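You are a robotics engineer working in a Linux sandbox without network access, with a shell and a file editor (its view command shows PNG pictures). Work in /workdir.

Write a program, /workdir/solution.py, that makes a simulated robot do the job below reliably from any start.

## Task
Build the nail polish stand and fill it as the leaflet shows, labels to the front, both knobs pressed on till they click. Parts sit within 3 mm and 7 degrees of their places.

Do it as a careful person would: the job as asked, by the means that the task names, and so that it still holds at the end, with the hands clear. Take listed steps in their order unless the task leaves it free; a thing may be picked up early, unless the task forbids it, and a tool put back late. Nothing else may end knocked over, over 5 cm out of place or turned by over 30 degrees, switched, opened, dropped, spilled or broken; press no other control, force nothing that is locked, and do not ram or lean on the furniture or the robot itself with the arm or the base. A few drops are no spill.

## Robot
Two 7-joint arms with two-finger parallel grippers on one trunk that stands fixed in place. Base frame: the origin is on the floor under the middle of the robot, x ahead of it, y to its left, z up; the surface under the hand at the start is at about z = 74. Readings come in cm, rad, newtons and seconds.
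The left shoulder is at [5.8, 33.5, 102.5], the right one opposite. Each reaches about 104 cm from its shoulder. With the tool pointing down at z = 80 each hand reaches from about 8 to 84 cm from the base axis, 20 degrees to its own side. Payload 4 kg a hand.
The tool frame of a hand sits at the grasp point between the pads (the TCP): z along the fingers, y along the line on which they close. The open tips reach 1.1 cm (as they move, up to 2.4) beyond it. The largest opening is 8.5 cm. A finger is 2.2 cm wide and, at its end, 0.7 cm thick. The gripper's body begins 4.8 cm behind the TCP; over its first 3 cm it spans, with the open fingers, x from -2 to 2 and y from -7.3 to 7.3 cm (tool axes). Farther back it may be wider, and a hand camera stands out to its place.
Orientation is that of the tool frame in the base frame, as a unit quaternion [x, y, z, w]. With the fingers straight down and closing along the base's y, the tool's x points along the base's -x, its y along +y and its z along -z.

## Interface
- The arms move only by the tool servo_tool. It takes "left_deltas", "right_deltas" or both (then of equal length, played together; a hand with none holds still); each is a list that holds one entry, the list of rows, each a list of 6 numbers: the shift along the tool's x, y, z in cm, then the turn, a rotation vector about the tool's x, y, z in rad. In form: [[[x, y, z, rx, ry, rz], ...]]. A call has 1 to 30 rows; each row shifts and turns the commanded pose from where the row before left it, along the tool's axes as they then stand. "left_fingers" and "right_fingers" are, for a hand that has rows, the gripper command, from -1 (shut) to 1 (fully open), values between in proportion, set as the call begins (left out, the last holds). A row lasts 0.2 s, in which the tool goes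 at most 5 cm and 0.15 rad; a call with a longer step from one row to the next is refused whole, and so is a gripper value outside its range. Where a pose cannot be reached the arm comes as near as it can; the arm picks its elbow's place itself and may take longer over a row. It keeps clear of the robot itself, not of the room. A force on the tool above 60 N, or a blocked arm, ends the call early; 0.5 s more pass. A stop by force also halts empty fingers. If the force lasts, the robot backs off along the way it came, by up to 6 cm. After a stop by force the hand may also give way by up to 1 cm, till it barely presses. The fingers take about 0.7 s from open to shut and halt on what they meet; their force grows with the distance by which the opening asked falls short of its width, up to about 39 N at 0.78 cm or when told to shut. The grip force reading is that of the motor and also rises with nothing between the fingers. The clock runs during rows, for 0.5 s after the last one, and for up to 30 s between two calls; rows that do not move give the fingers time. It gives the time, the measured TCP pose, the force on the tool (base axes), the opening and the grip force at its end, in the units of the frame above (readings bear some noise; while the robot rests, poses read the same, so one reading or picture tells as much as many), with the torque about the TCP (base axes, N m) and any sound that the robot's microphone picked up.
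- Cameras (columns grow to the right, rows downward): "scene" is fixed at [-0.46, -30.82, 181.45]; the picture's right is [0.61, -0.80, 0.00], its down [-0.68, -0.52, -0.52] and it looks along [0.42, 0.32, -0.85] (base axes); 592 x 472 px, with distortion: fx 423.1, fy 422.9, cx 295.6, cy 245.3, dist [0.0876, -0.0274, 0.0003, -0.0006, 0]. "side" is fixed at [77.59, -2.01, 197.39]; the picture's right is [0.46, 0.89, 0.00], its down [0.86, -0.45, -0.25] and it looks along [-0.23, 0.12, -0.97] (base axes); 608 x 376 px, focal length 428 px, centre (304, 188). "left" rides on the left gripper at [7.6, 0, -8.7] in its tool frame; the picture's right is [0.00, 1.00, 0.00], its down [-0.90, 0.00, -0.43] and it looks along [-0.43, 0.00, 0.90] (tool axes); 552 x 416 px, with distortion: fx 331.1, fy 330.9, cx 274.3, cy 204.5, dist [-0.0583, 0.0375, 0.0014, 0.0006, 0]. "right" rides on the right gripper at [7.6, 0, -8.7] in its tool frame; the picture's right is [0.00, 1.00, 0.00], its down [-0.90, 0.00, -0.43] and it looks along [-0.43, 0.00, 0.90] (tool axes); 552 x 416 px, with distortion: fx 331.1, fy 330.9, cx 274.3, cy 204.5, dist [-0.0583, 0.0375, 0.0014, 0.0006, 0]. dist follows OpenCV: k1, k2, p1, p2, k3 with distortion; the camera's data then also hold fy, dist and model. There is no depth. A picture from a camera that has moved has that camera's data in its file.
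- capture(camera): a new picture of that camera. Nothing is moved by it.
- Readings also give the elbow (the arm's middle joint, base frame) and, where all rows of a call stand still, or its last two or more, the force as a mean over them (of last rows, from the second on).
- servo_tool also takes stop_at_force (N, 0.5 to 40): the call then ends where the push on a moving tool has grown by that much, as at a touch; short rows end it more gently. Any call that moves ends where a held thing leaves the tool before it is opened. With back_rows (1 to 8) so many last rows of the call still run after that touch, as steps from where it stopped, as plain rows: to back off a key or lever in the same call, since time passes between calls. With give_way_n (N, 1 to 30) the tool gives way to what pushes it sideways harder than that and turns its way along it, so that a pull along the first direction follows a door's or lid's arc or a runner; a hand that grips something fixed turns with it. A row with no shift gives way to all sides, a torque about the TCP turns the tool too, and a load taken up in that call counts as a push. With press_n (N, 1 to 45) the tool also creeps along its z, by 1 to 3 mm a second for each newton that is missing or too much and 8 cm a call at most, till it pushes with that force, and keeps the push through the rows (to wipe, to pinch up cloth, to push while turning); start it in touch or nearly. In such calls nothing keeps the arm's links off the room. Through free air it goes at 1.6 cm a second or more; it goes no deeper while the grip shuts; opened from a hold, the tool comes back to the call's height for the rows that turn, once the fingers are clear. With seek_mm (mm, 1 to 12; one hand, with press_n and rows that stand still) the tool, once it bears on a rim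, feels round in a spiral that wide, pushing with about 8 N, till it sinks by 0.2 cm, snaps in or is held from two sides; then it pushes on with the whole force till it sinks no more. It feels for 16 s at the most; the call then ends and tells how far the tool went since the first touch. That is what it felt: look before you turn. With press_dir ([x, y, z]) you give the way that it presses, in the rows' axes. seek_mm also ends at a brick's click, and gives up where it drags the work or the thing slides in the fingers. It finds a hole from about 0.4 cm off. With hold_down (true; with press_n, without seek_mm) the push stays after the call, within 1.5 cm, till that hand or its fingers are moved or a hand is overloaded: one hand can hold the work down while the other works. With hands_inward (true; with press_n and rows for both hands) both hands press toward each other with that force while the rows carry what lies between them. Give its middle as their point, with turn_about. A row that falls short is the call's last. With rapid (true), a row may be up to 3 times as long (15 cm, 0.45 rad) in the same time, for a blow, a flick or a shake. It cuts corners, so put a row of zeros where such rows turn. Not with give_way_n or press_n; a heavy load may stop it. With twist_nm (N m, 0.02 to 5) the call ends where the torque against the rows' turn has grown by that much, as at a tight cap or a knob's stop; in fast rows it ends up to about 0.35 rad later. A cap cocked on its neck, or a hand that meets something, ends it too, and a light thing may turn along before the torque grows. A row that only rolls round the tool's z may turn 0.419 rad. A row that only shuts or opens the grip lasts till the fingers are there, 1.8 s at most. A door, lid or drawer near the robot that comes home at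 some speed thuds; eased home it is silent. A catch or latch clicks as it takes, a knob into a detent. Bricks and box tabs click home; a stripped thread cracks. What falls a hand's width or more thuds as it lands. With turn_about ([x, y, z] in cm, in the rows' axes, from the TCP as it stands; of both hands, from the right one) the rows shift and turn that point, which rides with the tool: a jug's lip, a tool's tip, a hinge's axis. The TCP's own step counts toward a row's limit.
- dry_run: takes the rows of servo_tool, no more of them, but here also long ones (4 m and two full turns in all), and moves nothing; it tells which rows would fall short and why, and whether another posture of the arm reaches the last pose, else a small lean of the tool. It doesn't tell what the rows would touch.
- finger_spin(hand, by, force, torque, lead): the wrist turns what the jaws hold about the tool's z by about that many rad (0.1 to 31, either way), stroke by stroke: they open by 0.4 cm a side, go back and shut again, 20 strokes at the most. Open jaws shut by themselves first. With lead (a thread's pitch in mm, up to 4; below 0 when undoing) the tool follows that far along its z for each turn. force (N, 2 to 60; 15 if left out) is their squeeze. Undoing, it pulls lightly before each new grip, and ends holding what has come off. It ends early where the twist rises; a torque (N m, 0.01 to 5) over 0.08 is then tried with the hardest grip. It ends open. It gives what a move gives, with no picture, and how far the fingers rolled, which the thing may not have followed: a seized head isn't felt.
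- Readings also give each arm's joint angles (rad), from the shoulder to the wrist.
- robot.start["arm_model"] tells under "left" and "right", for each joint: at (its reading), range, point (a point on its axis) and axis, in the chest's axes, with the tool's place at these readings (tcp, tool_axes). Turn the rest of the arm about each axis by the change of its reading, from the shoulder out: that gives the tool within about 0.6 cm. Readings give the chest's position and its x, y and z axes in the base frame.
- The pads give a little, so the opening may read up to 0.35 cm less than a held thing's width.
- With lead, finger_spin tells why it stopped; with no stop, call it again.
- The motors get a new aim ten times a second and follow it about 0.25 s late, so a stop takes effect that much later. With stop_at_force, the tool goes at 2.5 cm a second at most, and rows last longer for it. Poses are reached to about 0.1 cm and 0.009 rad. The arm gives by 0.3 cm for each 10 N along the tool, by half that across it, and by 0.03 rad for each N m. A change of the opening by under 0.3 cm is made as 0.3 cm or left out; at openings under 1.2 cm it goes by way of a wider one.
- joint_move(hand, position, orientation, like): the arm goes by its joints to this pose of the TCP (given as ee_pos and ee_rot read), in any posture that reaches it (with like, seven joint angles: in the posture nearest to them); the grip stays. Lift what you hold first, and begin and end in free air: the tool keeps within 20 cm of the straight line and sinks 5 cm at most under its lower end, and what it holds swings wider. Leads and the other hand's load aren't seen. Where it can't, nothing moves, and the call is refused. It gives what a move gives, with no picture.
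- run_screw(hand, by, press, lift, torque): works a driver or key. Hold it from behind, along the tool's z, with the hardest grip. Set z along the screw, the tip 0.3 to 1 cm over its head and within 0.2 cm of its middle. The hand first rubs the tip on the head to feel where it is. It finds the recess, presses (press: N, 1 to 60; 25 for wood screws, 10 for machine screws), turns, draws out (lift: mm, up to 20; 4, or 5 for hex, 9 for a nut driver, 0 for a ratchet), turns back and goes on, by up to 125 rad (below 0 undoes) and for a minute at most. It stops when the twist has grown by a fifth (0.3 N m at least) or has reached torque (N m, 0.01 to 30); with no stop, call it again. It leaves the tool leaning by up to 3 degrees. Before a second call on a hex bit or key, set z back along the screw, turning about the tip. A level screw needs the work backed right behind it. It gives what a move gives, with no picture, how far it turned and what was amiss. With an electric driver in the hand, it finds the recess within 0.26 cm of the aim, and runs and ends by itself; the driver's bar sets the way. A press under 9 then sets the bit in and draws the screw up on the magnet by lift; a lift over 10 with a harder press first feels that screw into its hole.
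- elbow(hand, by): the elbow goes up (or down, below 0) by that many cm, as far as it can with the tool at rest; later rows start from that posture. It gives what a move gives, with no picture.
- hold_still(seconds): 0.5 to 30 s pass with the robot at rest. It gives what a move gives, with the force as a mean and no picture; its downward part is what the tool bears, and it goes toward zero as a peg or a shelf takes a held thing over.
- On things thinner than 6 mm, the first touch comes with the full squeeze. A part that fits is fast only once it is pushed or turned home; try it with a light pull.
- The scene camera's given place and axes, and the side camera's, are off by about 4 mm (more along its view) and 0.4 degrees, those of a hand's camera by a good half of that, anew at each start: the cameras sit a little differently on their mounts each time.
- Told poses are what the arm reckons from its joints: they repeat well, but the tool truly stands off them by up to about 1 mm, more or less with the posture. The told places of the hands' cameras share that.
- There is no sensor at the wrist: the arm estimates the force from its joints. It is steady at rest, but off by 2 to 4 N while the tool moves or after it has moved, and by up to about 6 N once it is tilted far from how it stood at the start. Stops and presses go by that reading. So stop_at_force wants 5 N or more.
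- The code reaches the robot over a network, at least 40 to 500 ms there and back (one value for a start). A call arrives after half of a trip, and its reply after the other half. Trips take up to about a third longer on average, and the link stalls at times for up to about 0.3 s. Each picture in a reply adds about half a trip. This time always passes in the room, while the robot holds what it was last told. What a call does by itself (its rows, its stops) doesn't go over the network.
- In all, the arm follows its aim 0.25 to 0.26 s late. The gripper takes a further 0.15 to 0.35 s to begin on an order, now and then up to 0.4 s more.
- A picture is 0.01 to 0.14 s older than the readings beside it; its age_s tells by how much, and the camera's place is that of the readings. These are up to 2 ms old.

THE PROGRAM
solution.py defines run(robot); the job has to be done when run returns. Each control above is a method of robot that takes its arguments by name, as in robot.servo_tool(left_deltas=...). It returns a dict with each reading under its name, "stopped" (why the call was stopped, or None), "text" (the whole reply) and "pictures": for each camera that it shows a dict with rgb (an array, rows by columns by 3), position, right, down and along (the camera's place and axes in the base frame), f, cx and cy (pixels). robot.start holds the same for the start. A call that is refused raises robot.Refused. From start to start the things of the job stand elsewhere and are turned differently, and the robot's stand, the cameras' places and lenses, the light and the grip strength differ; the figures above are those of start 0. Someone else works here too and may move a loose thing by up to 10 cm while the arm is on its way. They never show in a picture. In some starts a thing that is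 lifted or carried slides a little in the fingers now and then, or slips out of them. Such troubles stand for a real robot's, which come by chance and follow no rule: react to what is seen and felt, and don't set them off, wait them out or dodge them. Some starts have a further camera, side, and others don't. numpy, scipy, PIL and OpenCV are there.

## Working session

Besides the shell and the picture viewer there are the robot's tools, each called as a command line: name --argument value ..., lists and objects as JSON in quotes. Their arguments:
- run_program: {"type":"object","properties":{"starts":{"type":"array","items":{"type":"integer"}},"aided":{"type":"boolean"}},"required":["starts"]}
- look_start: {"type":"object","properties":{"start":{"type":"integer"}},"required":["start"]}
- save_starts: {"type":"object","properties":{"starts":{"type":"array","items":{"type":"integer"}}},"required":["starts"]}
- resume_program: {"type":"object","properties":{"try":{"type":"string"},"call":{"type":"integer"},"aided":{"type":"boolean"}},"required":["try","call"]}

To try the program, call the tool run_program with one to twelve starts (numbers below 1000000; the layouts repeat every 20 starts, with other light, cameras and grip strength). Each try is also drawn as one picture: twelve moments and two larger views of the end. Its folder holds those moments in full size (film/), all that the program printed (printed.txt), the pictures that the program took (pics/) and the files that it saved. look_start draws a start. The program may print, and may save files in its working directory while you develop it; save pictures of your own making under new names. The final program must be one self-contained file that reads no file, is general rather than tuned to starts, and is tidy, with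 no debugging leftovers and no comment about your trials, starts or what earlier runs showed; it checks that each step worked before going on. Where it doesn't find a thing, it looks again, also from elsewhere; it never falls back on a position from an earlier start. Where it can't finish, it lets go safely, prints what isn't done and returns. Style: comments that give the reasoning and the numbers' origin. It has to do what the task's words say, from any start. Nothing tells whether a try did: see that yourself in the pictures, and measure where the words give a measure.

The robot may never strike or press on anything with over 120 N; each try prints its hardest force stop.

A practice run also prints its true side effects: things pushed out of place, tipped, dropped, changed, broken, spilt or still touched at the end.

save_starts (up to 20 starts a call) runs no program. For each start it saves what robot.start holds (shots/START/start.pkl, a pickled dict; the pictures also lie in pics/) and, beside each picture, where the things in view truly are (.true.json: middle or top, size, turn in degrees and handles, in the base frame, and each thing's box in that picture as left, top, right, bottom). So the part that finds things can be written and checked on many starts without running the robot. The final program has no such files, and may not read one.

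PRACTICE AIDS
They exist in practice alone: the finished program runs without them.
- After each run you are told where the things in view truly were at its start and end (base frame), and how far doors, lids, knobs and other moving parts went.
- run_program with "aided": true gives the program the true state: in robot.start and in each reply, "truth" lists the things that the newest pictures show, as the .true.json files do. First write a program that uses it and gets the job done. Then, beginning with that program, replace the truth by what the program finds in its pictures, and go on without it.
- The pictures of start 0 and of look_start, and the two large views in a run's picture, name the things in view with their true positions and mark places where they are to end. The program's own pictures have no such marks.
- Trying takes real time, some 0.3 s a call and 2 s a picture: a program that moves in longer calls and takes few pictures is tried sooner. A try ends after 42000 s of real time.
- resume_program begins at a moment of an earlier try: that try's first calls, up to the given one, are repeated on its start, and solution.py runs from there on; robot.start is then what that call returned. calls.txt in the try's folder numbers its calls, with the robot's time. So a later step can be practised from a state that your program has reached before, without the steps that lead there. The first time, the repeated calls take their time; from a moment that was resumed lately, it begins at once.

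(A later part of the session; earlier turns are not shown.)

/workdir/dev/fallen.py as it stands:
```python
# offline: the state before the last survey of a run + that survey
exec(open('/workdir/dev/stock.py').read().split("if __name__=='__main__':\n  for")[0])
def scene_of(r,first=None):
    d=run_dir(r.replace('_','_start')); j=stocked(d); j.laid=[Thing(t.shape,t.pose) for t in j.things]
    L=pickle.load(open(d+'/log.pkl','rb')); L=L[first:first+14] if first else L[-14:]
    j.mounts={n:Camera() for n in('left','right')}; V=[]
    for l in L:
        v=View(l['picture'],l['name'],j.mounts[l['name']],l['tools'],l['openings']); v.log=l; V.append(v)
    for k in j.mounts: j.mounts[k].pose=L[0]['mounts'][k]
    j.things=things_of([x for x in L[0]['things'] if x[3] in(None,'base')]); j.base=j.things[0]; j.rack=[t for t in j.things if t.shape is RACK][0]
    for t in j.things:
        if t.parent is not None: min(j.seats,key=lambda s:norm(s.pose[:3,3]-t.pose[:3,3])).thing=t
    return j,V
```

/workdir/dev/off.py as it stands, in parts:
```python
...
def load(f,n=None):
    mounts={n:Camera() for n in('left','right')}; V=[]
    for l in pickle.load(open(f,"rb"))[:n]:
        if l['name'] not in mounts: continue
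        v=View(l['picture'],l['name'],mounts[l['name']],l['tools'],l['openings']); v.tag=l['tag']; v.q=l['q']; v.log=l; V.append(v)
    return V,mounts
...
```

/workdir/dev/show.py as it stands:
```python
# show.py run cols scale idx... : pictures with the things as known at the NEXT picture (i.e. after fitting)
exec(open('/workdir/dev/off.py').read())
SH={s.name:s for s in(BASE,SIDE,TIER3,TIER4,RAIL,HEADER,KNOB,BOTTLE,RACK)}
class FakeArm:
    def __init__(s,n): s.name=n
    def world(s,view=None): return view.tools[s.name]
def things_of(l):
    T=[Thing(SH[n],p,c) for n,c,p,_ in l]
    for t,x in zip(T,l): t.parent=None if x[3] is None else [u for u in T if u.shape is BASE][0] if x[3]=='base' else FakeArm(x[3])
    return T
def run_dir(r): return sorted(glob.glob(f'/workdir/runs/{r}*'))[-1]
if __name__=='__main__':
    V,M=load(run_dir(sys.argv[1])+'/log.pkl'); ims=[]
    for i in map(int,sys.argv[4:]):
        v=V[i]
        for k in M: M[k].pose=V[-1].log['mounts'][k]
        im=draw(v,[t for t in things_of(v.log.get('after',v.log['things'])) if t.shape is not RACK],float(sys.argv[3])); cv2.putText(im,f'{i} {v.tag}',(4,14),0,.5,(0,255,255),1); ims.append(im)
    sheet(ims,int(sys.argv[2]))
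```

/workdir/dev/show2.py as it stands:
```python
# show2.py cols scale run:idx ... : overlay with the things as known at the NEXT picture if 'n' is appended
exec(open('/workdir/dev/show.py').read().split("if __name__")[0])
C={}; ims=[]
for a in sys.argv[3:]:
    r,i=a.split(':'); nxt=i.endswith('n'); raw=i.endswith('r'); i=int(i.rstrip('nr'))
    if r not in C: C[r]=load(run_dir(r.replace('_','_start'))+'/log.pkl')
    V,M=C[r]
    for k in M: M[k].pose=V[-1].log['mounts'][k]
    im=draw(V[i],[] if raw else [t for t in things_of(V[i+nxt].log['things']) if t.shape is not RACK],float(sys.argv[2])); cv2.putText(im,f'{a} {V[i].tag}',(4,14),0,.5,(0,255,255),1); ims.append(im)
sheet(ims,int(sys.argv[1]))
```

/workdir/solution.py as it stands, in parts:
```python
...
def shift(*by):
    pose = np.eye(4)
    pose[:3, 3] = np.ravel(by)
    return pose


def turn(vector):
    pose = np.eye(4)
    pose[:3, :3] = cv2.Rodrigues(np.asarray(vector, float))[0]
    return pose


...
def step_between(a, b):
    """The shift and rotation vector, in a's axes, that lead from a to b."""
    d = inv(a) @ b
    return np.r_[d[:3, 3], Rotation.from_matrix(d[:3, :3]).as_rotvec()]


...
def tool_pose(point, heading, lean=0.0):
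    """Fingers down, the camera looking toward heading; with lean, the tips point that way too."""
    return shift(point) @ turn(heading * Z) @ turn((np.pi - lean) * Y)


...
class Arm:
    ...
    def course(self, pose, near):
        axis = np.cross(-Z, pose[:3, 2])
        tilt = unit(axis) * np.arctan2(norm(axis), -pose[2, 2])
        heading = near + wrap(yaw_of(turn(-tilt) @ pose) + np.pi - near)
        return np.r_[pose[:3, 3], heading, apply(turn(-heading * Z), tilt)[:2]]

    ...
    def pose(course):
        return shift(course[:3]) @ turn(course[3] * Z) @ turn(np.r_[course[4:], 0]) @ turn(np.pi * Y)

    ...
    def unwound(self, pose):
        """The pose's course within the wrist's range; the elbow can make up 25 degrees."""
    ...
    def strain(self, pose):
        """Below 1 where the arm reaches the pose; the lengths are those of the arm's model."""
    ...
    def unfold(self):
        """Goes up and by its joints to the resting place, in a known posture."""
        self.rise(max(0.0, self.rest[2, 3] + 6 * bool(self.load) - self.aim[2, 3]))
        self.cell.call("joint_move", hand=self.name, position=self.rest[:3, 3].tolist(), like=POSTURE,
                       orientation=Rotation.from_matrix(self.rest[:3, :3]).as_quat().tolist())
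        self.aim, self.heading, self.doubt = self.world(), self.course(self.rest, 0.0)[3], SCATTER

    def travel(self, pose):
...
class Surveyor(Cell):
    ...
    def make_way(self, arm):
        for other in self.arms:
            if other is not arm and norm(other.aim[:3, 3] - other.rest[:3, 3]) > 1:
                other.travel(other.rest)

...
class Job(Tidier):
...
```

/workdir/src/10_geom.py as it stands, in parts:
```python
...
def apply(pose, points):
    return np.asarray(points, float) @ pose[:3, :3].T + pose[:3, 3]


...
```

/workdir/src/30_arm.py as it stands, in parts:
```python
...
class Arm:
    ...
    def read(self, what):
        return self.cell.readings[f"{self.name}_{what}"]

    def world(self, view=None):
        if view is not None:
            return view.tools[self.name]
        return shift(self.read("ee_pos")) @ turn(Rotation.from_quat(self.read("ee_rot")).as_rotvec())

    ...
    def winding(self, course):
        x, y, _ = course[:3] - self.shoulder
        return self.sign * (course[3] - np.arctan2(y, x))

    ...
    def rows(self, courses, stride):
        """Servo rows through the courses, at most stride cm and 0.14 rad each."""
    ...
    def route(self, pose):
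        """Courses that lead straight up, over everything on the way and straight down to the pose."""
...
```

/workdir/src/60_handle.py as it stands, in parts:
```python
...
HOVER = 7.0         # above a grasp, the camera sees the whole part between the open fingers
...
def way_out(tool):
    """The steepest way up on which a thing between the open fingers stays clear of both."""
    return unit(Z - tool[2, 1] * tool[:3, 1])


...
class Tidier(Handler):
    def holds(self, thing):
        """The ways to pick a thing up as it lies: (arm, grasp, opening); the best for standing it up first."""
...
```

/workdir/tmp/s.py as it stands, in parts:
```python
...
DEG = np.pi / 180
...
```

resume_program --try "018_start56" --call 415 --aided true

```text
start 56: the program ran to its end; ended at 2294 s after 481 calls; force stops 0; side effects: none; picture: runs/022_start56/film.png
truly, at the start (base frame, cm): stand base middle [56.3, 5.8, 74.6], turned 174.0 degrees; stepped side middle [51.6, 27.8, 85.4], turned -89.0 degrees; stepped side middle [51.5, 31.8, 85.4], turned -89.0 degrees; back rail middle [51.3, 36.3, 77.0], turned 1.0 degrees; header sign middle [47.6, 52.9, 75.7], turned 10.0 degrees; three-well tier middle [46.5, -18.0, 74.7], turned -93.0 degrees; sealed polish middle [36.8, -30.1, 77.8], turned 27.0 degrees; sealed polish middle [37.3, -18.2, 77.8], turned 1.0 degrees; sealed polish middle [31.4, -7.0, 77.8], turned 76.0 degrees; four-well tier middle [62.2, -18.5, 74.7], turned -90.0 degrees; sealed polish middle [37.2, 4.8, 77.8], turned -101.0 degrees; sealed polish middle [30.3, 4.7, 77.8], turned -91.0 degrees; sealed polish middle [40.0, -24.3, 77.8], turned -119.0 degrees; sealed polish middle [37.9, -7.9, 77.8], turned -64.0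 degrees; three-well tier middle [55.3, -19.0, 74.7], turned -93.0 degrees; sealed polish middle [34.9, -1.9, 77.8], turned -72.0 degrees
truly, at the end (base frame, cm): stand base middle [57.5, 5.4, 74.6], turned 178.0 degrees; stepped side middle [48.1, 5.5, 84.8], turned 178.0 degrees; stepped side middle [67.0, 4.8, 84.8], turned 178.0 degrees; back rail middle [57.3, -1.0, 85.2], turned -2.0 degrees; header sign middle [50.9, 21.9, 74.8], turned 0.0 degrees; three-well tier middle [57.8, 11.6, 78.1], turned 178.0 degrees; sealed polish middle [40.2, -13.3, 75.3], turned 110.0 degrees; sealed polish middle [50.1, -35.4, 75.3], turned -131.0 degrees; sealed polish middle [41.0, 6.2, 75.3], turned -6.0 degrees; four-well tier middle [57.6, 7.0, 81.1], turned -2.0 degrees; sealed polish middle [64.6, 6.7, 84.8], turned 178.0 degrees; sealed polish middle [55.9, -14.0, 77.8], turned 150.0 degrees; sealed polish middle [36.0, 32.1, 77.8], turned -165.0 degrees; sealed polish middle [33.7, -9.8, 75.3], turned -66.0 degrees; three-well tier middle [57.5, 2.4, 84.1], turned -2.0 degrees; sealed polish middle [62.0, 2.3, 87.8], turned 178.0 degrees
Looking anew: the arm fell short.
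Looking anew: the base is not to be seen.
Looking anew: the base is not to be seen.
Not in place: grey bottle, black bottle, blue bottle, purple bottle, pink bottle, red bottle, orange bottle, yellow bottle, header, knob, knob
```

```bash
cd /workdir; grep -v "^  pic" runs/022_start56/notes.txt | cut -c1-200 | head -150
```

```text
stand 0.89 [ 0.030  0.056  0.012  0.101 -0.270  0.076]
      letters 0.44
      letters 0.85
    header 0.83 0.97 [50.923 21.845 74.807] [0.001 1.000 0.001] 6
      letters 0.44
      letters 0.85
    header 0.8 0.97 [50.923 21.845 74.807] [-0.001 -1.000  0.001] 6
      letters 0.85
      letters 0.44
    header 0.78 0.97 [50.923 21.845 74.807] [0.001 1.000 0.001] 6
    grey bottle 0.85 0.96 [42.301 -3.129 75.226] [-1.000 -0.001  0.019] 6
    grey bottle 0.85 0.83 [42.297 -2.989 75.691] [-0.968  0.025 -0.248] 6
    grey bottle 0.84 0.74 [41.789  0.239 74.057] [0.585 0.446 0.677] 6
    black bottle 0.64 0.85 [29.212 10.230 75.244] [ 0.154 -0.985  0.077] 5
    black bottle 0.56 0.61 [37.158  7.049 74.400] [ 0.455 -0.816  0.358] 6
    black bottle 0.55 0.43 [46.519 13.322 81.597] [ 0.211 -0.479 -0.852] 6
    blue bottle 0.55 0.97 [57.076  8.355 85.640] [0.005 0.002 1.000] 4
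    blue bottle 0.42 0.93 [40.895  6.434 75.598] [ 0.967  0.010 -0.254] 6
    blue bottle 0.42 0.93 [40.895  6.434 75.598] [ 0.967  0.011 -0.254] 6
    purple bottle 0.79 0.92 [48.036 14.263 80.089] [ 1.000  0.010 -0.005] 6
    purple bottle 0.75 0.92 [48.036 14.264 80.088] [-0.010  1.000 -0.005] 6
    purple bottle 0.64 0.58 [47.764 14.069 81.360] [ 0.872  0.171 -0.458] 6
    red bottle 0.72 0.96 [ 40.177 -13.347  75.299] [-0.003  1.000  0.003] 6
    red bottle 0.65 0.96 [ 40.176 -13.343  75.303] [-1.000 -0.023  0.002] 6
    red bottle 0.57 0.68 [ 40.146 -13.534  75.815] [ 0.842  0.494 -0.217] 6
    orange bottle 0.59 0.92 [ 50.052 -35.451  75.362] [ 0.000 -1.000  0.001] 6
    orange bottle 0.52 0.58 [ 50.203 -35.543  76.319] [ 0.940  0.023 -0.342] 6
    orange bottle 0.5 0.58 [ 49.148 -35.408  73.698] [0.095 0.385 0.918] 6
    yellow bottle 0.52 0.93 [40.895  6.434 75.598] [ 0.967  0.011 -0.254] 6
    yellow bottle 0.5 0.93 [40.896  6.434 75.599] [ 0.967  0.010 -0.254] 6
    yellow bottle 0.48 0.93 [40.894  6.434 75.598] [-0.967 -0.010 -0.254] 6
    knob 0.82 0.86 [42.619  9.344 75.058] [-0.814 -0.579 -0.053] 6
  in place side 0.92 0.04
  in place side 0.92 0.14
  in place three-well tier 0.94 0.08
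  in place four-well tier 0.91 0.07
  in place three-well tier 0.97 0.07
  in place back rail 0.99 0.08
  in place brown bottle 0.88 0.2
  in place green bottle 0.99 0.15
  still 0.25
    pink bottle 0.81 0.96 [33.702 -9.825 75.285] [ 0.034 -0.999  0.005] 6
AROUND header [50.923 21.845 74.807]
      letters 0.45
      letters 0.87
    header 0.76 0.97 [50.931 21.892 74.714] [-0.001  1.000  0.002] 5
      letters 0.45
      letters 0.87
    header 0.73 0.98 [50.932 21.892 74.714] [ 0.001 -1.000  0.002] 5
      letters 0.08
      letters 0.34
    header 0.71 0.85 [51.581 21.890 74.710] [-0.001 -1.000 -0.003] 5
FALLEN header [50.931 21.892 74.714] [-0.001  1.000  0.002]
AROUND grey bottle [42.301 -3.129 75.226]
    grey bottle 0.73 0.89 [42.317 -3.096 75.337] [ 1.000  0.006 -0.004] 5
    grey bottle 0.73 0.9 [42.338 -3.096 75.320] [-0.998 -0.069  0.003] 5
    grey bottle 0.7 0.44 [41.984  0.870 74.878] [-0.140  0.970  0.201] 5
faces grey [ -5.869   0.000   7.214 -34.459]
FALLEN grey bottle [42.338 -3.096 75.320] [0.998 0.069 0.003]
AROUND black bottle [29.212 10.230 75.244]
    black bottle 0.65 0.94 [29.175 10.218 75.288] [ 0.003  1.000 -0.000] 5
faces black [  0.000  10.294 -34.036  -4.409]
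FALLEN black bottle [29.175 10.218 75.288] [ 1.000 -0.003 -0.000]
AROUND blue bottle [57.076  8.355 85.640]
    blue bottle 0.5 0.96 [57.093  8.378 85.534] [0.001 0.004 1.000] 5
    blue bottle 0.42 0.45 [56.649  8.126 85.595] [-0.085  0.131  0.988] 5
    blue bottle 0.39 0.32 [56.394  8.747 86.446] [-0.015 -0.320  0.947] 5
faces blue [ -9.132 -10.279  -0.587   7.689]
FALLEN blue bottle [57.093  8.378 85.534] [-0.000  0.000  1.000]
AROUND purple bottle [48.036 14.263 80.089]
    purple bottle 0.66 0.84 [48.035 14.293 80.060] [ 1.000 -0.001 -0.000] 5
    purple bottle 0.57 0.48 [47.994 14.575 80.398] [-0.166  0.980 -0.107] 5
    purple bottle 0.49 0.36 [47.957 14.873 79.696] [-0.623  0.774  0.111] 5
faces purple [ -9.123 -41.022 -12.480   0.000]
FALLEN purple bottle [48.035 14.293 80.060] [ 0.001  1.000 -0.000]
AROUND red bottle [ 40.177 -13.347  75.299]
    red bottle 0.63 0.95 [ 40.176 -13.350  75.329] [1.000 0.002 0.012] 5
    red bottle 0.55 0.4 [ 36.460 -14.621  75.159] [-0.264 -0.961  0.086] 5
    red bottle 0.49 0.4 [ 39.923 -13.288  76.376] [ 0.201  0.916 -0.346] 5
faces red [-11.573  37.379  -5.839   0.000]
FALLEN red bottle [ 40.176 -13.350  75.329] [ 0.002 -1.000  0.012]
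AROUND orange bottle [ 50.052 -35.451  75.362]
    orange bottle 0.53 0.93 [ 50.085 -35.431  75.330] [ 1.000  0.006 -0.001] 5
faces orange [-11.597  41.382 -10.175   0.000]
FALLEN orange bottle [ 50.085 -35.431  75.330] [ 0.006 -1.000 -0.001]
AROUND yellow bottle [40.895  6.434 75.598]
    yellow bottle 0.63 0.94 [40.859  6.463 75.565] [ 0.006  0.966 -0.259] 5
    yellow bottle 0.57 0.55 [37.087  7.026 74.279] [-0.558 -0.741  0.374] 5
    yellow bottle 0.54 0.94 [40.859  6.463 75.565] [ 0.966 -0.006 -0.259] 5
faces yellow [  0.000  -6.744 -28.597   7.208]
FALLEN yellow bottle [40.859  6.463 75.565] [-0.966  0.006 -0.259]
AROUND knob [42.619  9.344 75.058]
    knob 0.74 0.88 [42.547  9.478 75.043] [-0.309  0.951 -0.033] 5
FALLEN knob [42.547  9.478 75.043] [-0.309  0.951 -0.033]
AROUND pink bottle [33.702 -9.825 75.285]
    pink bottle 0.73 0.94 [33.711 -9.844 75.338] [ 1.000 -0.015 -0.000] 5
faces pink [-10.825 -35.296  -8.740   0.000]
FALLEN pink bottle [33.711 -9.844 75.338] [ 0.015  1.000 -0.000]
STOCK 1391.1 20 [('knob', None)]
stand 0.91 [ 0.006 -0.017 -0.003 -0.043 -0.037 -0.034]
  in place side 0.93 0.04
  in place side 0.94 0.09
  in place three-well tier 0.96 0.07
  in place four-well tier 0.93 0.06
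  in place three-well tier 0.98 0.07
  in place back rail 0.99 0.08
  in place brown bottle 0.92 0.21
  in place green bottle 0.96 0.2
  still 0.99
  still 0.9
  still 0.91
  still 0.99
  still 0.88
  still 0.94
  still 0.98
  still 0.97
  still 0.81
  still 0.93
STOCK 1469.6 20 [('knob', None)]
stand 0.9 [-0.001 -0.000 -0.001 -0.010 -0.002  0.007]
  in place side 0.93 0.04
  in place side 0.94 0.09
  in place three-well tier 0.96 0.07
  in place four-well tier 0.93 0.06
  in place three-well tier 0.98 0.07
  in place back rail 0.99 0.08
  in place brown bottle 0.92 0.2
  in place green bottle 0.96 0.2
  still 0.99
  still 0.92
  still 0.88
  still 0.99
  still 0.9
  still 0.97
  still 0.98
  still 0.97
  still 0.79
  still 0.92
STOCK 1566.3 20 [('knob', None)]
== grey bottle
RELAY blue bottle left 2.6 4.4 [0.303 0.000 4.585] [ 0.151 -0.085 -0.985]
  there 0.93
grip 2.6 38.2 [-0.009  0.019 -0.003 -0.213 -0.299  0.135]
closed 0.86
DOWN blue bottle [ 56.000 -14.000  77.800] [0.000 0.000 1.000]
AROUND blue bottle [ 56.000 -14.000  77.800]
    blue bottle 0.55 0.96 [ 55.930 -14.084  77.828] [ 0.002 -0.000  1.000] 5
    blue bottle 0.32 0.18 [ 54.522 -14.139  78.741] [-0.091  0.498  0.862] 5
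faces blue [-7.420  7.874 -9.325 -8.755]
FALLEN blue bottle [ 55.930 -14.084  77.828] [-0.000 -0.000  1.000]
```

View /workdir/runs/022_start56/film.png

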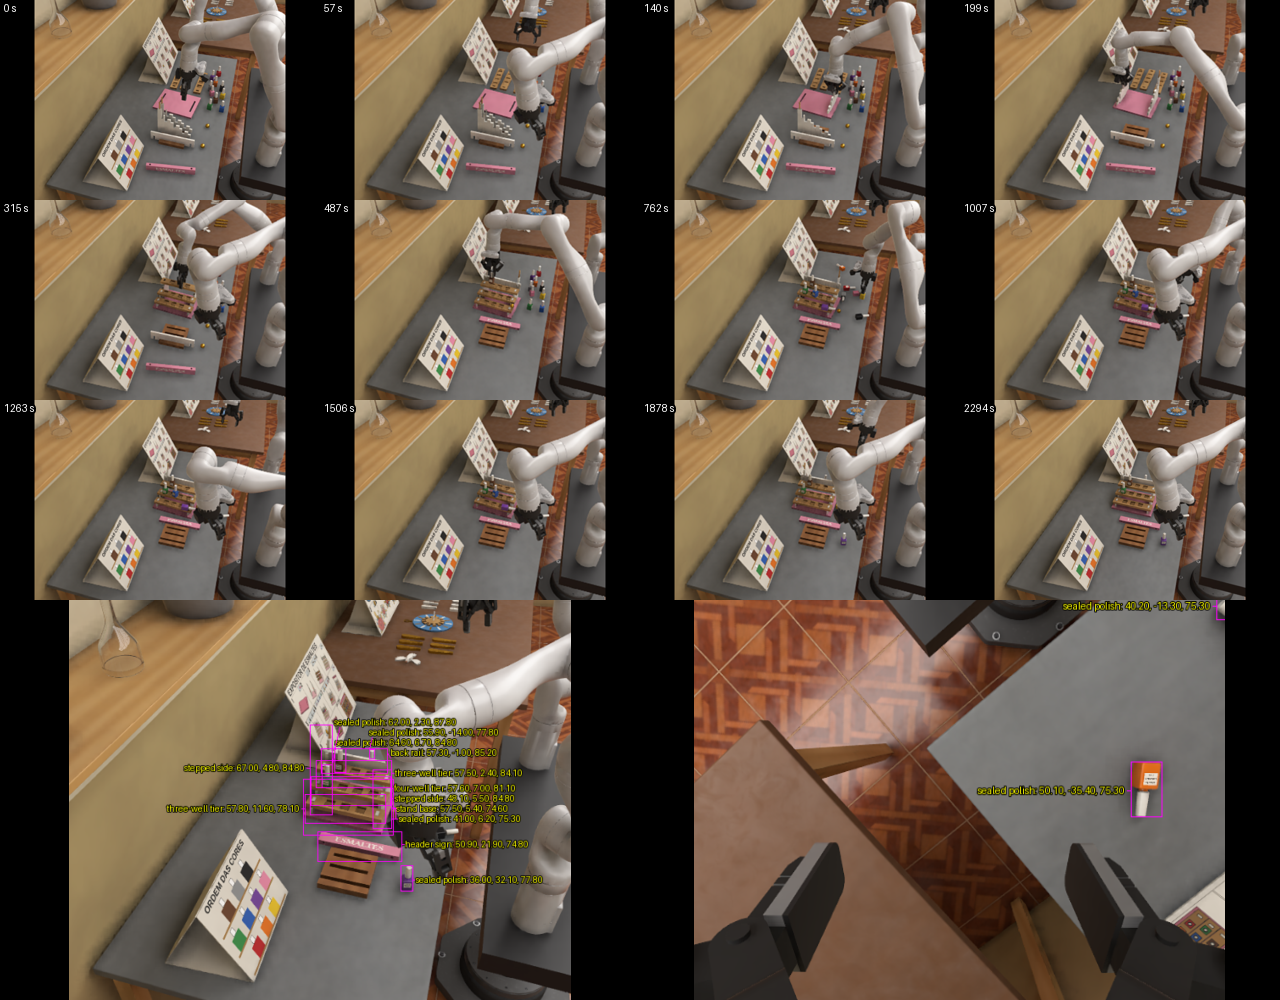

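```bash
cd /workdir && grep -n "" runs/022_start56/notes.txt | sed -n '/RELAY purple/,$p' | grep -v "survey$" | cut -c1-200 | head -80
```

```text
250:RELAY purple bottle right 2.6 4.4 [-0.000  1.819  3.083] [ 0.500  0.014 -0.866]
251:  pic 99 right relay
252:  there 0.97
253:grip 2.6 38.7 [-0.115  0.017 -0.102 -0.065 -0.068 -0.140]
254:  pic 100 right seize
255:closed 0.97
256:DOWN purple bottle [36.000 32.000 77.800] [0.000 0.000 1.000]
257:AROUND purple bottle [36.000 32.000 77.800]
258:  pic 101 left look_around
259:  pic 102 left look_around
260:  pic 103 left look_around
261:  pic 104 left look_around
262:  pic 105 left look_around
263:    purple bottle 0.53 0.96 [36.043 32.041 77.760] [-0.001  0.002  1.000] 5
264:faces purple [-9.628 -7.631  8.659 -4.977]
265:FALLEN purple bottle [36.043 32.041 77.760] [ 0.000 -0.000  1.000]
266:RELAY yellow bottle right 1.45 3.25 [-1.741  0.000  6.377] [ 0.758 -0.110 -0.643]
267:TROUBLE the arm fell short 1809.0
282:stand 0.27 [-0.275  0.064  0.002  0.187  0.342 -0.705]
297:stand 0.25 [-0.307  0.191 -0.099  0.703  0.605 -0.383]
312:stand 0.25 [-0.282  0.128 -0.100  0.414  0.533 -0.460]
313:TROUBLE the base is not to be seen 2039.8
328:stand 0.27 [-0.261  0.052  0.005  0.143  0.457 -0.658]
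343:stand 0.25 [-0.328  0.174 -0.089  0.611  0.687 -0.345]
358:stand 0.26 [-0.322  0.113 -0.083  0.358  0.725 -0.442]
359:TROUBLE the base is not to be seen 2272.5
```

```bash
cd /workdir && python3 dev/show2.py 3 0.8 022_56:106 022_56:107 022_56:108 022_56:114 022_56:115 022_56:116; sed -n 266,283p runs/022_start56/notes.txt; python3 - <<E
import pickle,numpy as np
L=pickle.load(open('runs/022_start56/log.pkl','rb'))
for i in range(104,120): print(i,L[i]['name'],L[i]['tools'][L[i]['name']][:3,3],L[i]['q'])
E
```

```text
RELAY yellow bottle right 1.45 3.25 [-1.741  0.000  6.377] [ 0.758 -0.110 -0.643]
TROUBLE the arm fell short 1809.0
  pic 106 left survey
  pic 107 left survey
  pic 108 left survey
  pic 109 left survey
  pic 110 left survey
  pic 111 left survey
  pic 112 left survey
  pic 113 right survey
  pic 114 right survey
  pic 115 right survey
  pic 116 right survey
  pic 117 right survey
  pic 118 right survey
  pic 119 right survey
stand 0.27 [-0.275  0.064  0.002  0.187  0.342 -0.705]
  pic 120 left survey
104 left [39.47 34.54 89.84] [-0.354, 0.609, -0.19, 1.688, -0.117, 1.333, -0.405]
105 left [34.69 36.17 89.83] [-0.628, 0.298, 0.024, 2.251, -0.658, 0.901, -0.738]
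106 left [ 48.01  45.98 107.03] [-0.567, 0.454, -0.431, 1.248, 0.155, 1.616, 2.948]
107 left [ 47.98  27.01 106.98] [-0.23, 0.436, -0.579, 1.306, 0.194, 1.599, 2.815]
108 left [ 47.86   8.06 106.99] [0.199, 0.592, -0.597, 1.068, 0.23, 1.674, 2.423]
109 left [ 46.01  14.03 107.  ] [0.096, 0.291, -0.312, 1.466, -0.077, 1.33, 1.197]
110 left [ 38.     8.   107.03] [0.553, 0.148, -0.23, 1.639, 0.164, 1.237, -0.827]
111 left [ 38.04  26.97 106.99] [0.244, -0.08, 0.026, 1.873, 0.042, 1.178, -0.236]
112 left [ 37.99  46.07 107.02] [-0.024, -0.038, 0.422, 1.831, -0.065, 1.189, 0.464]
113 right [ 48.03 -46.07 107.04] [-0.717, 0.506, -0.707, 1.239, 0.272, 1.639, 2.841]
114 right [ 48.04 -27.01 106.94] [-0.356, 0.494, -0.819, 1.3, 0.3, 1.623, 2.71]
115 right [ 47.97  -8.01 107.06] [0.12, 0.637, -0.789, 1.059, 0.333, 1.696, 2.344]
116 right [ 46.02 -13.94 107.05] [-0.03, 0.316, -0.496, 1.459, -0.012, 1.332, 1.133]
117 right [ 38.02  -7.97 107.04] [0.436, 0.159, -0.37, 1.634, 0.19, 1.243, -0.845]
118 right [ 38.02 -27.05 107.02] [0.106, -0.077, -0.096, 1.869, 0.028, 1.18, -0.208]
119 right [ 37.94 -46.03 106.99] [-0.157, -0.035, 0.293, 1.831, -0.07, 1.185, 0.471]
```

View /workdir/tmp/a.png

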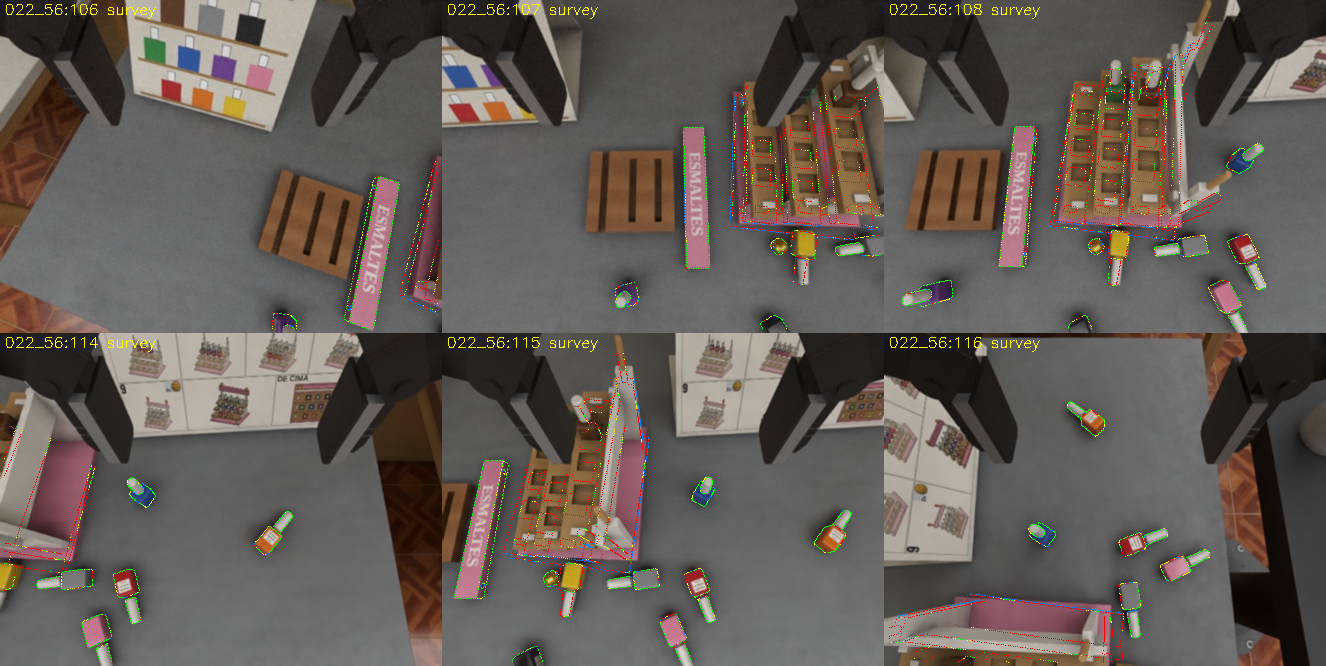

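```bash
cd /workdir && cat > dev/x_dry.py <<'E'
def _work(s):
    [a.unfold() for a in s.arms]; rng=np.random.default_rng(1); R=[]
    for arm in s.arms:
        s.make_way(arm); arm.travel(tool_pose((45,15*arm.sign,105),0)); n=0
        while n<250:
            p=tool_pose((rng.uniform(26,66),rng.uniform(-30,56)*arm.sign,rng.uniform(76,84)),rng.uniform(-np.pi,np.pi),rng.choice([0,rng.uniform(-.9,.9),rng.uniform(-.9,.9)]))
            if n==0: p=shift(39.5,6.4*-arm.sign,76.5)@turn(-.14*-arm.sign*Z)@turn((np.pi-.87)*Y)
            if n==1: p=shift(39.5,6.4*-arm.sign,76.5)@turn((np.pi-.14*-arm.sign)*Z)@turn((np.pi+.87)*Y)
            st=max(arm.strain(p),arm.strain(shift(7*Z)@p))
            if st>=1 and n>1: continue
            n+=1
            a,b=arm.course(arm.aim,arm.heading),arm.unwound(p); up=b.copy(); up[2]=101
            line=np.r_[np.linspace(a,up,21),np.linspace(up,b,7)[1:]]
            P=[arm.pose(c) for c in line]; rows=[step_between(x,y).tolist() for x,y in zip(P,P[1:])]
            t=time.time(); r=s.robot.dry_run(**{arm.name+'_deltas':[rows]})
            R.append((arm.name,line,[arm.strain(x) for x in P],{k:v for k,v in r.items() if k not in('pictures','truth')},time.time()-t))
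    pickle.dump(R,open('dry.pkl','wb'))
Job.work=_work
E
cat src/*.py dev/aid.py dev/x_dry.py > solution.py
```

```text
(no output)
```

run_program --starts '[56]'

```text
start 56: the program ran to its end; ended at 102 s after 507 calls; force stops 0; side effects: none; picture: runs/023_start56/film.png
truly, at the start (base frame, cm): stand base middle [56.3, 5.8, 74.6], turned 174.0 degrees; stepped side middle [51.6, 27.8, 85.4], turned -89.0 degrees; stepped side middle [51.5, 31.8, 85.4], turned -89.0 degrees; back rail middle [51.3, 36.3, 77.0], turned 1.0 degrees; header sign middle [47.6, 52.9, 75.7], turned 10.0 degrees; three-well tier middle [46.5, -18.0, 74.7], turned -93.0 degrees; sealed polish middle [36.8, -30.1, 77.8], turned 27.0 degrees; sealed polish middle [37.3, -18.2, 77.8], turned 1.0 degrees; sealed polish middle [31.4, -7.0, 77.8], turned 76.0 degrees; four-well tier middle [62.2, -18.5, 74.7], turned -90.0 degrees; sealed polish middle [37.2, 4.8, 77.8], turned -101.0 degrees; sealed polish middle [30.3, 4.7, 77.8], turned -91.0 degrees; sealed polish middle [40.0, -24.3, 77.8], turned -119.0 degrees; sealed polish middle [37.9, -7.9, 77.8], turned -64.0 degrees; three-well tier middle [55.3, -19.0, 74.7], turned -93.0 degrees; sealed polish middle [34.9, -1.9, 77.8], turned -72.0 degrees
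truly, at the end (base frame, cm): stand base middle [56.3, 5.8, 74.6], turned 174.0 degrees; stepped side middle [51.6, 27.8, 85.4], turned -89.0 degrees; stepped side middle [51.5, 31.8, 85.4], turned -89.0 degrees; back rail middle [51.3, 36.3, 77.0], turned 1.0 degrees; header sign middle [47.6, 52.9, 75.7], turned 10.0 degrees; three-well tier middle [46.5, -18.0, 74.7], turned -93.0 degrees; sealed polish middle [36.8, -30.1, 77.8], turned 27.0 degrees; sealed polish middle [37.3, -18.2, 77.8], turned 1.0 degrees; sealed polish middle [31.4, -7.0, 77.8], turned 76.0 degrees; four-well tier middle [62.2, -18.5, 74.7], turned -90.0 degrees; sealed polish middle [37.2, 4.8, 77.8], turned -101.0 degrees; sealed polish middle [30.3, 4.7, 77.8], turned -91.0 degrees; sealed polish middle [40.0, -24.3, 77.8], turned -119.0 degrees; sealed polish middle [37.9, -7.9, 77.8], turned -64.0 degrees; three-well tier middle [55.3, -19.0, 74.7], turned -93.0 degrees; sealed polish middle [34.9, -1.9, 77.8], turned -72.0 degrees
```

```bash
cd /workdir; python3 - <<E
import pickle,numpy as np,collections
np.set_printoptions(precision=1,suppress=True,linewidth=200)
exec(open('src/10_geom.py').read())
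R=pickle.load(open('runs/023_start56/dry.pkl','rb'))
print(np.mean([r[4] for r in R]), sum('every row is in reach' in r[3] for r in R),len(R))
print(R[2][3]); bad=[r for r in R if 'every row is in reach' not in r[3]]
for b in bad[:3]: print(b[3])
E
```

```text
0.14820307064056396 467 500
{'stopped': None, 'text': 'every row is in reach', 'every row is in reach': ''}
{'stopped': None, 'text': 'left hand would fall short: row 18, 19, 20, 21 (row 18: joint 6 at its end (1 is at the shoulder); short by 1.1 cm and 0.175 rad; another posture of the arm reaches the last pose)', 'left hand would fall short': 'row 18, 19, 20, 21 (row 18: joint 6 at its end (1 is at the shoulder); short by 1.1 cm and 0.175 rad; another posture of the arm reaches the last pose)'}
{'stopped': None, 'text': 'left hand would fall short: row 19, 20 (row 19: joint 6 at its end (1 is at the shoulder); short by 1.4 cm and 0.175 rad; another posture of the arm reaches the last pose)', 'left hand would fall short': 'row 19, 20 (row 19: joint 6 at its end (1 is at the shoulder); short by 1.4 cm and 0.175 rad; another posture of the arm reaches the last pose)'}
{'stopped': None, 'text': 'left hand would fall short: row 20 (row 20: joint 4 at its end (1 is at the shoulder); short by 1.6 cm and 0.017 rad; another posture of the arm reaches the last pose)', 'left hand would fall short': 'row 20 (row 20: joint 4 at its end (1 is at the shoulder); short by 1.6 cm and 0.017 rad; another posture of the arm reaches the last pose)'}
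```

```bash
cd /workdir && python3 - <<E
import pickle,numpy as np,collections,re
np.set_printoptions(precision=0,suppress=True,linewidth=200)
exec(open('src/10_geom.py').read())
R=pickle.load(open('runs/023_start56/dry.pkl','rb'))
pose=lambda c: shift(c[:3]) @ turn(c[3] * Z) @ turn(np.r_[c[4:], 0]) @ turn(np.pi * Y)
for i,(n,line,st,r,_) in enumerate(R):
    if 'every row is in reach' in r: continue
    t=r['text']; rows=[int(x) for x in re.search(r'short: row ([\d, ]+)',t).group(1).replace(' ','').strip(',').split(',')]
    p=pose(line[rows[0]]); w=apply(p,-30.95*Z)
    print(i,n[0],rows[0],rows[-1],'tcp',p[:3,3],'w',w,'st %.2f %.2f'%(st[rows[0]],max(st)),re.sub(r'.*?\(row \d+: ','',t).replace(' (1 is at the shoulder)','')[:70])
print(sum(max(r[2])>=1 for r in R if 'every row is in reach' in r[3]))
E
```

```text
11 l 18 21 tcp [ 60.   7. 101.] w [ 69.   6. 131.] st 2.00 2.00 joint 6 at its end; short by 1.1 cm and 0.175 rad; another posture of 
56 l 19 20 tcp [ 65.  32. 101.] w [ 74.  33. 131.] st 2.00 2.00 joint 6 at its end; short by 1.4 cm and 0.175 rad; another posture of 
59 l 20 20 tcp [ 49. -19. 101.] w [ 53. -17. 132.] st 2.00 2.00 joint 4 at its end; short by 1.6 cm and 0.017 rad; another posture of 
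69 l 18 20 tcp [ 55.   2. 101.] w [ 61.  -3. 131.] st 1.04 2.00 joint 6, 7 at its end; short by 0.5 cm and 0.017 rad; another posture 
73 l 16 21 tcp [ 34.   1. 102.] w [ 48. -13. 125.] st 1.08 1.10 joint 6 at its end; short by 1.0 cm and 0.14 rad; another posture of t
75 l 14 23 tcp [ 54.  14. 102.] w [ 67.   6. 129.] st 1.13 2.00 joint 6 at its end; short by 0.7 cm and 0.192 rad; another posture of 
76 l 20 20 tcp [ 59.  -4. 101.] w [ 59.  -4. 132.] st 0.99 0.99 joint 7 at its end; short by 0.8 cm and 0.035 rad; another posture of 
83 l 16 18 tcp [ 41.   5. 102.] w [ 58.  -3. 126.] st 1.07 1.07 joint 6 at its end; short by 0.7 cm and 0.175 rad; another posture of 
94 l 20 20 tcp [ 50.  25. 101.] w [ 67.  11. 123.] st 1.09 1.09 joint 6 at its end; short by 0.3 cm and 0.07 rad; another posture of t
106 l 16 17 tcp [ 43.  10. 102.] w [ 61.   5. 126.] st 1.06 1.06 joint 6 at its end; short by 0.5 cm and 0.175 rad; another posture of 
122 l 20 20 tcp [ 60.   5. 101.] w [ 68.   6. 131.] st 2.00 2.00 joint 6 at its end; short by 0.7 cm and 0.087 rad; another posture of 
127 l 20 20 tcp [ 66.  46. 101.] w [ 74.  44. 131.] st 2.00 2.00 joint 6 at its end; short by 1.8 cm and 0.14 rad; another posture of t
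161 l 19 20 tcp [ 57. -11. 101.] w [ 66.  -1. 129.] st 2.00 2.00 joint 4 at its end; short by 1.3 cm and 0.035 rad; another posture of 
176 l 20 20 tcp [ 42.  27. 101.] w [ 65.  22. 120.] st 1.08 1.08 joint 6, 7 at its end; short by 0.7 cm and 0.07 rad; another posture o
184 l 20 20 tcp [ 49. -23. 101.] w [ 46. -24. 132.] st 2.00 2.00 joint 4 at its end; short by 2.1 cm and 0.017 rad; another posture of 
204 l 20 20 tcp [ 54. -29. 101.] w [ 49. -17. 129.] st 0.99 0.99 joint 7 at its end; short by 1.7 cm and 0.052 rad; another posture of 
209 l 19 21 tcp [ 45. -23. 101.] w [ 45. -23. 132.] st 2.00 2.00 joint 4 at its end; short by 1.3 cm and 0.105 rad; another posture of 
212 l 18 20 tcp [ 46.  -8. 101.] w [ 52. -16. 131.] st 2.00 2.00 joint 6 at its end; short by 0.5 cm and 0.035 rad; another posture of 
218 l 18 20 tcp [ 51. -15. 101.] w [ 51. -15. 132.] st 2.00 2.00 joint 6, 7 at its end; short by 1.7 cm and 0.07 rad; another posture o
231 l 19 21 tcp [ 56.  54. 101.] w [ 68.  57. 129.] st 1.09 2.00 joint 6 at its end; short by 1.4 cm and 0.122 rad; another posture of 
278 r 17 21 tcp [ 47. -49. 102.] w [ 64. -58. 126.] st 1.08 1.11 joint 6 at its end; short by 2.1 cm and 0.227 rad; another posture of 
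281 r 20 20 tcp [ 66.   0. 101.] w [ 66.   0. 132.] st 2.00 2.00 joint 4 at its end; short by 0.8 cm and 0.017 rad; another posture of 
282 r 19 20 tcp [ 56.  10. 101.] w [ 66.   3. 130.] st 2.00 2.00 joint 4, 6 at its end; short by 1.6 cm and 0.035 rad; another posture 
294 r 18 20 tcp [ 48.  19. 101.] w [ 48.  19. 132.] st 2.00 2.00 joint 7 at its end; short by 0.5 cm and 0.017 rad; another posture of 
307 r 20 20 tcp [ 64.   9. 101.] w [ 58.  12. 131.] st 2.00 2.00 joint 4 at its end; short by 0.7 cm and 0.07 rad; another posture of t
316 r 10 20 tcp [ 51.   1. 103.] w [ 59.   9. 132.] st 2.00 2.00 joint 6 at its end; short by 1.3 cm and 0.192 rad; another posture of 
333 r 20 20 tcp [ 63. -40. 101.] w [ 70. -38. 131.] st 0.97 0.97 joint 6, 7 at its end; short by 1.6 cm and 0.017 rad; another posture 
344 r 20 20 tcp [ 50.  21. 101.] w [ 46.  23. 132.] st 2.00 2.00 joint 4 at its end; short by 0.8 cm and 0.017 rad; another posture of 
388 r 13 14 tcp [ 58. -24. 102.] w [ 71. -27. 130.] st 1.07 1.07 joint 6 at its end; short by 1.2 cm and 0.262 rad; another posture of 
400 r 20 20 tcp [ 42.  25. 101.] w [ 42.  25. 132.] st 2.00 2.00 joint 4, 7 at its end; short by 0.9 cm and 0.017 rad; another posture 
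439 r 19 20 tcp [ 59.  -5. 101.] w [ 68.  -5. 131.] st 2.00 2.00 joint 6 at its end; short by 0.9 cm and 0.017 rad; another posture of 
440 r 10 17 tcp [ 49.   5. 103.] w [ 57.  11. 132.] st 2.00 2.00 joint 6 at its end; short by 1.7 cm and 0.192 rad; another posture of 
479 r 15 22 tcp [ 52. -19. 102.] w [ 68. -13. 128.] st 1.09 1.14 joint 6 at its end; short by 0.5 cm and 0.175 rad; another posture of 
37
```

```bash
cd /workdir && cat dev/stock.py tmp/t9.py dev/plantest.py; sed -n 1,103p dev/off.py | cut -c1-220 | head -40
```

```text
# offline take_stock on recorded first surveys + compare with truth + planner
exec(open('/workdir/dev/show.py').read().split("if __name__")[0])
import os
VERB='-v' in sys.argv
def note(*a):
    if VERB: print(*a)
def noted(t,x): return x
class R: start={'clock':0,**{f'{n}_{k}':v for n in('left','right') for k,v in(('ee_pos',[40,0,100]),('ee_rot',[0,1,0,0]),('grip_width',8.5))}}
def stocked(d,fresh=False):
    j=Job(R); c=d+'/stock.pkl'
    if os.path.exists(c) and not fresh: T,j.cards,j.lettering=pickle.load(open(c,'rb')); j.things=things_of(T); j.base=j.things[0]; j.rack=[t for t in j.things if t.shape is RACK][0]
    else:
        V,j.mounts=load(d+'/log.pkl',14); j.find_stand(V); j.find_laid_out(V); pickle.dump(([(t.shape.name,t.colour,t.pose,None) for t in j.things],j.cards,j.lettering),open(c,'wb'))
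    j.laid_out=Delaunay(np.vstack([t.points()[:,:2] for t in j.things]))
    for a in j.arms: a.aim=a.rest; a.heading=a.course(a.rest,0)[3]
    return j
if __name__=='__main__':
  for d in sorted(sum([glob.glob(f'/workdir/runs/{r}*') for r in sys.argv[1:]],[])):
    t0=time.time(); j=stocked(d,True); s=int(d.split('start')[1]); out=[]
    for t in true_things(s):
        c=[u for u in j.things if u.shape is t.shape]
        if not c: out.append(f'NO {t}'); continue
        u=min(c,key=lambda u:norm(u.middle()-t.middle())); e=norm(u.middle()-t.middle()); a=wrap(yaw_of(u.pose)-yaw_of(t.pose),{BOTTLE:90 if u.labels[0]<.7 else 360,SIDE:360}.get(t.shape,180)*DEG)/DEG
        if e>.25 or abs(a)>3: out.append(f'{u} {e:.2f} {a:.0f}')
    print(s,len(j.things),out,[u.pose[:2,3].round(0) for u in j.things if u.shape is KNOB],round(time.time()-t0))
exec(open('/workdir/dev/fallen.py').read())
for r in sys.argv[1:]:
    j,V=scene_of(r); T=things_of(pickle.load(open(f'tmp/fallen_{r}.pkl','rb')))
    j.things=[j.base,j.rack,*j.fitted()]+[t for t in T if t.parent is None and t.shape not in(BASE,RACK)]
    for t in j.untidy():
        t0=time.time(); H=j.holds(t); t1=time.time(); o=f'{r} {t} {t.middle().round()} holds {len(H)} {t1-t0:.1f}s'
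        if H:
            arm,g,op=H[0]; m=None; o+=f' {arm.name} w{g.width} z{g.pose[2,2]:.2f} lean{(t.pose@g.pose)[2,2]:.2f}'
            if t.shape not in(BOTTLE,KNOB) and not rests_on(t.shape,g.pose,g.width,Z):
                for i,h in enumerate(H[:80]):
                    m=j.meeting(h[0],t.shape,h[1])
                    if m: o+=f' MEET {i} {h[1].pose[:3,3]} {m[1].pose[:3,3]} {(m[0]@h[1].pose)[:3,2]} {(m[0]@m[1].pose)[:3,2]}'; arm,g=j.other(h[0]),m[1]; break
                o+=f' {time.time()-t1:.1f}s'
            p=t.pose; arm.load=t; t.parent=arm; t.pose=inv(g.pose); j.readings[arm.name+'_grip_width']=g.width; t1=time.time()
            try: q=j.resting_place(arm); o+=f' -> {q[:2,3].round()} up {q[2,:3].round()}'
            except Trouble as e: o+=str(e)
            o+=f' {time.time()-t1:.1f}s'; t.pose=p; t.parent=None; arm.load=None
        print(o.replace('.000','').replace('  ',' '),flush=True)
# offline: nominal plans and put-down spots on all recorded first surveys
exec(open('/workdir/dev/fallen.py').read())
seen=set()
for d in sorted(glob.glob('/workdir/runs/*/stock.pkl')):
    d=d[:-10]; n=int(d.split('start')[1])%20
    if n in seen or n%2!=int(sys.argv[1]): continue
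    seen.add(n); j=stocked(d); o=[]; t0=time.time(); T=true_things(n)
    for b in j.things:
        c=[t for t in T if t.shape is BOTTLE and b.shape is BOTTLE and norm(t.middle()-b.middle())<1]
        if c: b.pose=c[0].pose
    for i,seat in enumerate(j.seats):
        th=[t for t in j.loose() if (t.shape,t.colour)==(seat.shape,seat.colour)]; p=j.plan(th,seat)
        if p is None: t=th[0]; H=j.holds(t); o.append(f'NOPLAN {seat} holds {len(H)}'); arm,g,_=H[0]
        else: arm,t,g,op,spin=p
        arm.load=t; t.parent=arm; t.pose=inv(g.pose); j.readings[arm.name+'_grip_width']=g.width
        if p is None or i in(0,2,6):
            try: q=j.resting_place(arm); o.append(f'{str(seat)[:5]} {q[:2,3].round().astype(int)}'+('' if j.plan([Thing(t.shape,q)],seat) else ' UNFETCHABLE'))
            except Trouble as e: o.append(str(e))
        arm.load=None; t.parent=j.base; t.pose=seat.pose; seat.thing=t
    print(n,' | '.join(o),round(time.time()-t0),flush=True)
"offline helpers: exec the src modules, load logs, draw overlays"
import glob,pickle,sys,time,json
for f in sorted(glob.glob('/workdir/src/*.py')): exec(compile(open(f).read(),f,'exec'))
np.set_printoptions(precision=3,suppress=True,linewidth=200,sign=' ',floatmode='fixed')
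sys.path.insert(0,'/workdir/tmp')
from truth import truth
KIND={'stand base':BASE,'stepped side':SIDE,'back rail':RAIL,'header sign':HEADER,'three-well tier':TIER3,'four-well tier':TIER4,'sealed polish':BOTTLE}
def true_things(s):
    return [Thing(KIND[t['name']],shift(t['centre'])@turn(t['yaw']*DEG*Z)@shift(-KIND[t['name']].middle)) for t in truth(s%20)]
def load(f,n=None):
    mounts={n:Camera() for n in('left','right')}; V=[]
    for l in pickle.load(open(f,"rb"))[:n]:
        if l['name'] not in mounts: continue
        v=View(l['picture'],l['name'],mounts[l['name']],l['tools'],l['openings']); v.tag=l['tag']; v.q=l['q']; v.log=l; V.append(v)
    return V,mounts
def draw(v,things,scale=2,scene=None,flip=True,crop=None):
    im=cv2.resize(np.clip(v.rgb[...,::-1],0,255).astype(np.uint8),None,fx=scale,fy=scale,interpolation=cv2.INTER_CUBIC)
    for t in things:
        m=Match(v,t,things if scene is None else scene,2)
        if not len(m.points): continue
        miss,tr=m.misses(1.)
        for p,a,b,w in zip(m.pixels,miss,tr,m.weight):
            c=(255,128,0) if w==0 else (0,255,0) if abs(a)<.4 and b>0 else (0,255,255) if abs(a)<1 and b>0 else (0,0,255)
            q=np.round((p+.5)*scale-.5).astype(int); im[q[1]:q[1]+1+(scale>2),q[0]:q[0]+1+(scale>2)]=c
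    im=np.ascontiguousarray(im[::-1,::-1]) if flip else im
    if crop: im=im[int(crop[1]*scale):int(crop[3]*scale),int(crop[0]*scale):int(crop[2]*scale)]
    return im
def sheet(ims,cols,out='/workdir/tmp/a.png'):
    H=max(i.shape[0] for i in ims);W=max(i.shape[1] for i in ims)
    M=np.zeros((H*((len(ims)+cols-1)//cols),W*cols,3),np.uint8)
    for k,i in enumerate(ims): M[k//cols*H:k//cols*H+i.shape[0],k%cols*W:k%cols*W+i.shape[1]]=i
    cv2.imwrite(out,M)
def sv(a,b=None):
    s=step_between(np.eye(4),a) if b is None else step_between(a,b)
    return np.r_[s[:3],s[3:]/DEG]
def plane_ls(views,things,scene):
    keys={};A=[];b=[];W=[]
    for v in views:
        for t in things:
            m=Match(v,t,scene,3)
```

```bash
cd /workdir && cp runs/018_start56/stock.pkl runs/022_start56/ && cat > tmp/u1.py <<'E'
exec(open('/workdir/dev/fallen.py').read())
np.set_printoptions(precision=2)
j,V=scene_of('022_56',106)
t=[t for t in j.things if t.colour=='yellow'][0]
H=j.holds(t); arm,g,op=H[0]; p=t.world()@g.pose; print(arm.name,p[:3,2])
r=arm.route(shift(HOVER*way_out(p))@p)
for c in r[::3]+r[-1:]: print(c,round(arm.strain(arm.pose(c)),2),apply(arm.pose(c),-30.95*Z),round(arm.winding(c)/DEG))
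E
python3 tmp/u1.py; grep -n "" runs/022_start56/calls.txt | awk '$2>1770 && $2<1815'
```

```text
right [ 0.76 -0.11 -0.64]
[ 32.00 -54.00 108.00  -0.70   0.00   0.26] 0.84 [ 38.14 -59.15 137.90] 2
[ 32.26 -51.36 106.94  -0.81  -0.00   0.29] 0.83 [ 38.33 -57.73 136.61] 12
[ 33.04 -43.43 103.75  -1.15  -0.00   0.37] 0.78 [ 37.65 -53.56 132.63] 46
[ 33.82 -35.50 100.56  -1.49  -0.00   0.45] 0.84 [ 35.03 -48.84 128.46] 81
[ 34.60 -27.57  97.38  -1.83  -0.01   0.53] 0.92 [ 30.78 -42.67 124.12] 117
[ 35.38 -19.64  94.19  -2.17  -0.01   0.61] 1.0 [ 25.62 -34.35 119.61] 150
[ 36.15 -11.71  91.00  -2.51  -0.01   0.69] 2.0 [ 20.49 -23.53 114.94] 180
[36.93 -3.78 87.82 -2.85 -0.01  0.77] 0.99 [ 16.47 -10.28 110.11] 207
[37.71  4.15 84.63 -3.19 -0.02  0.85] 0.87 [  14.55    4.88  105.14] 233
[37.97  6.79 83.57 -3.30 -0.02  0.87] 0.81 [  14.51   10.21  103.46] 241
[37.97  6.79 83.57 -3.30 -0.02  0.87] 0.81 [  14.51   10.21  103.46] 241
694:694 1780.0 s servo_tool
695:695 1783.3 s servo_tool
696:696 1788.4 s servo_tool
697:697 1790.4 s servo_tool
698:698 1792.4 s servo_tool
699:699 1800.5 s joint_move
700:700 1807.2 s servo_tool
701:701 1809.0 s servo_tool
702:702 1809.8 s servo_tool
703:703 1810.7 s servo_tool
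704:704 1813.1 s servo_tool
705:705 1813.9 s servo_tool
706:706 1814.8 s servo_tool
```

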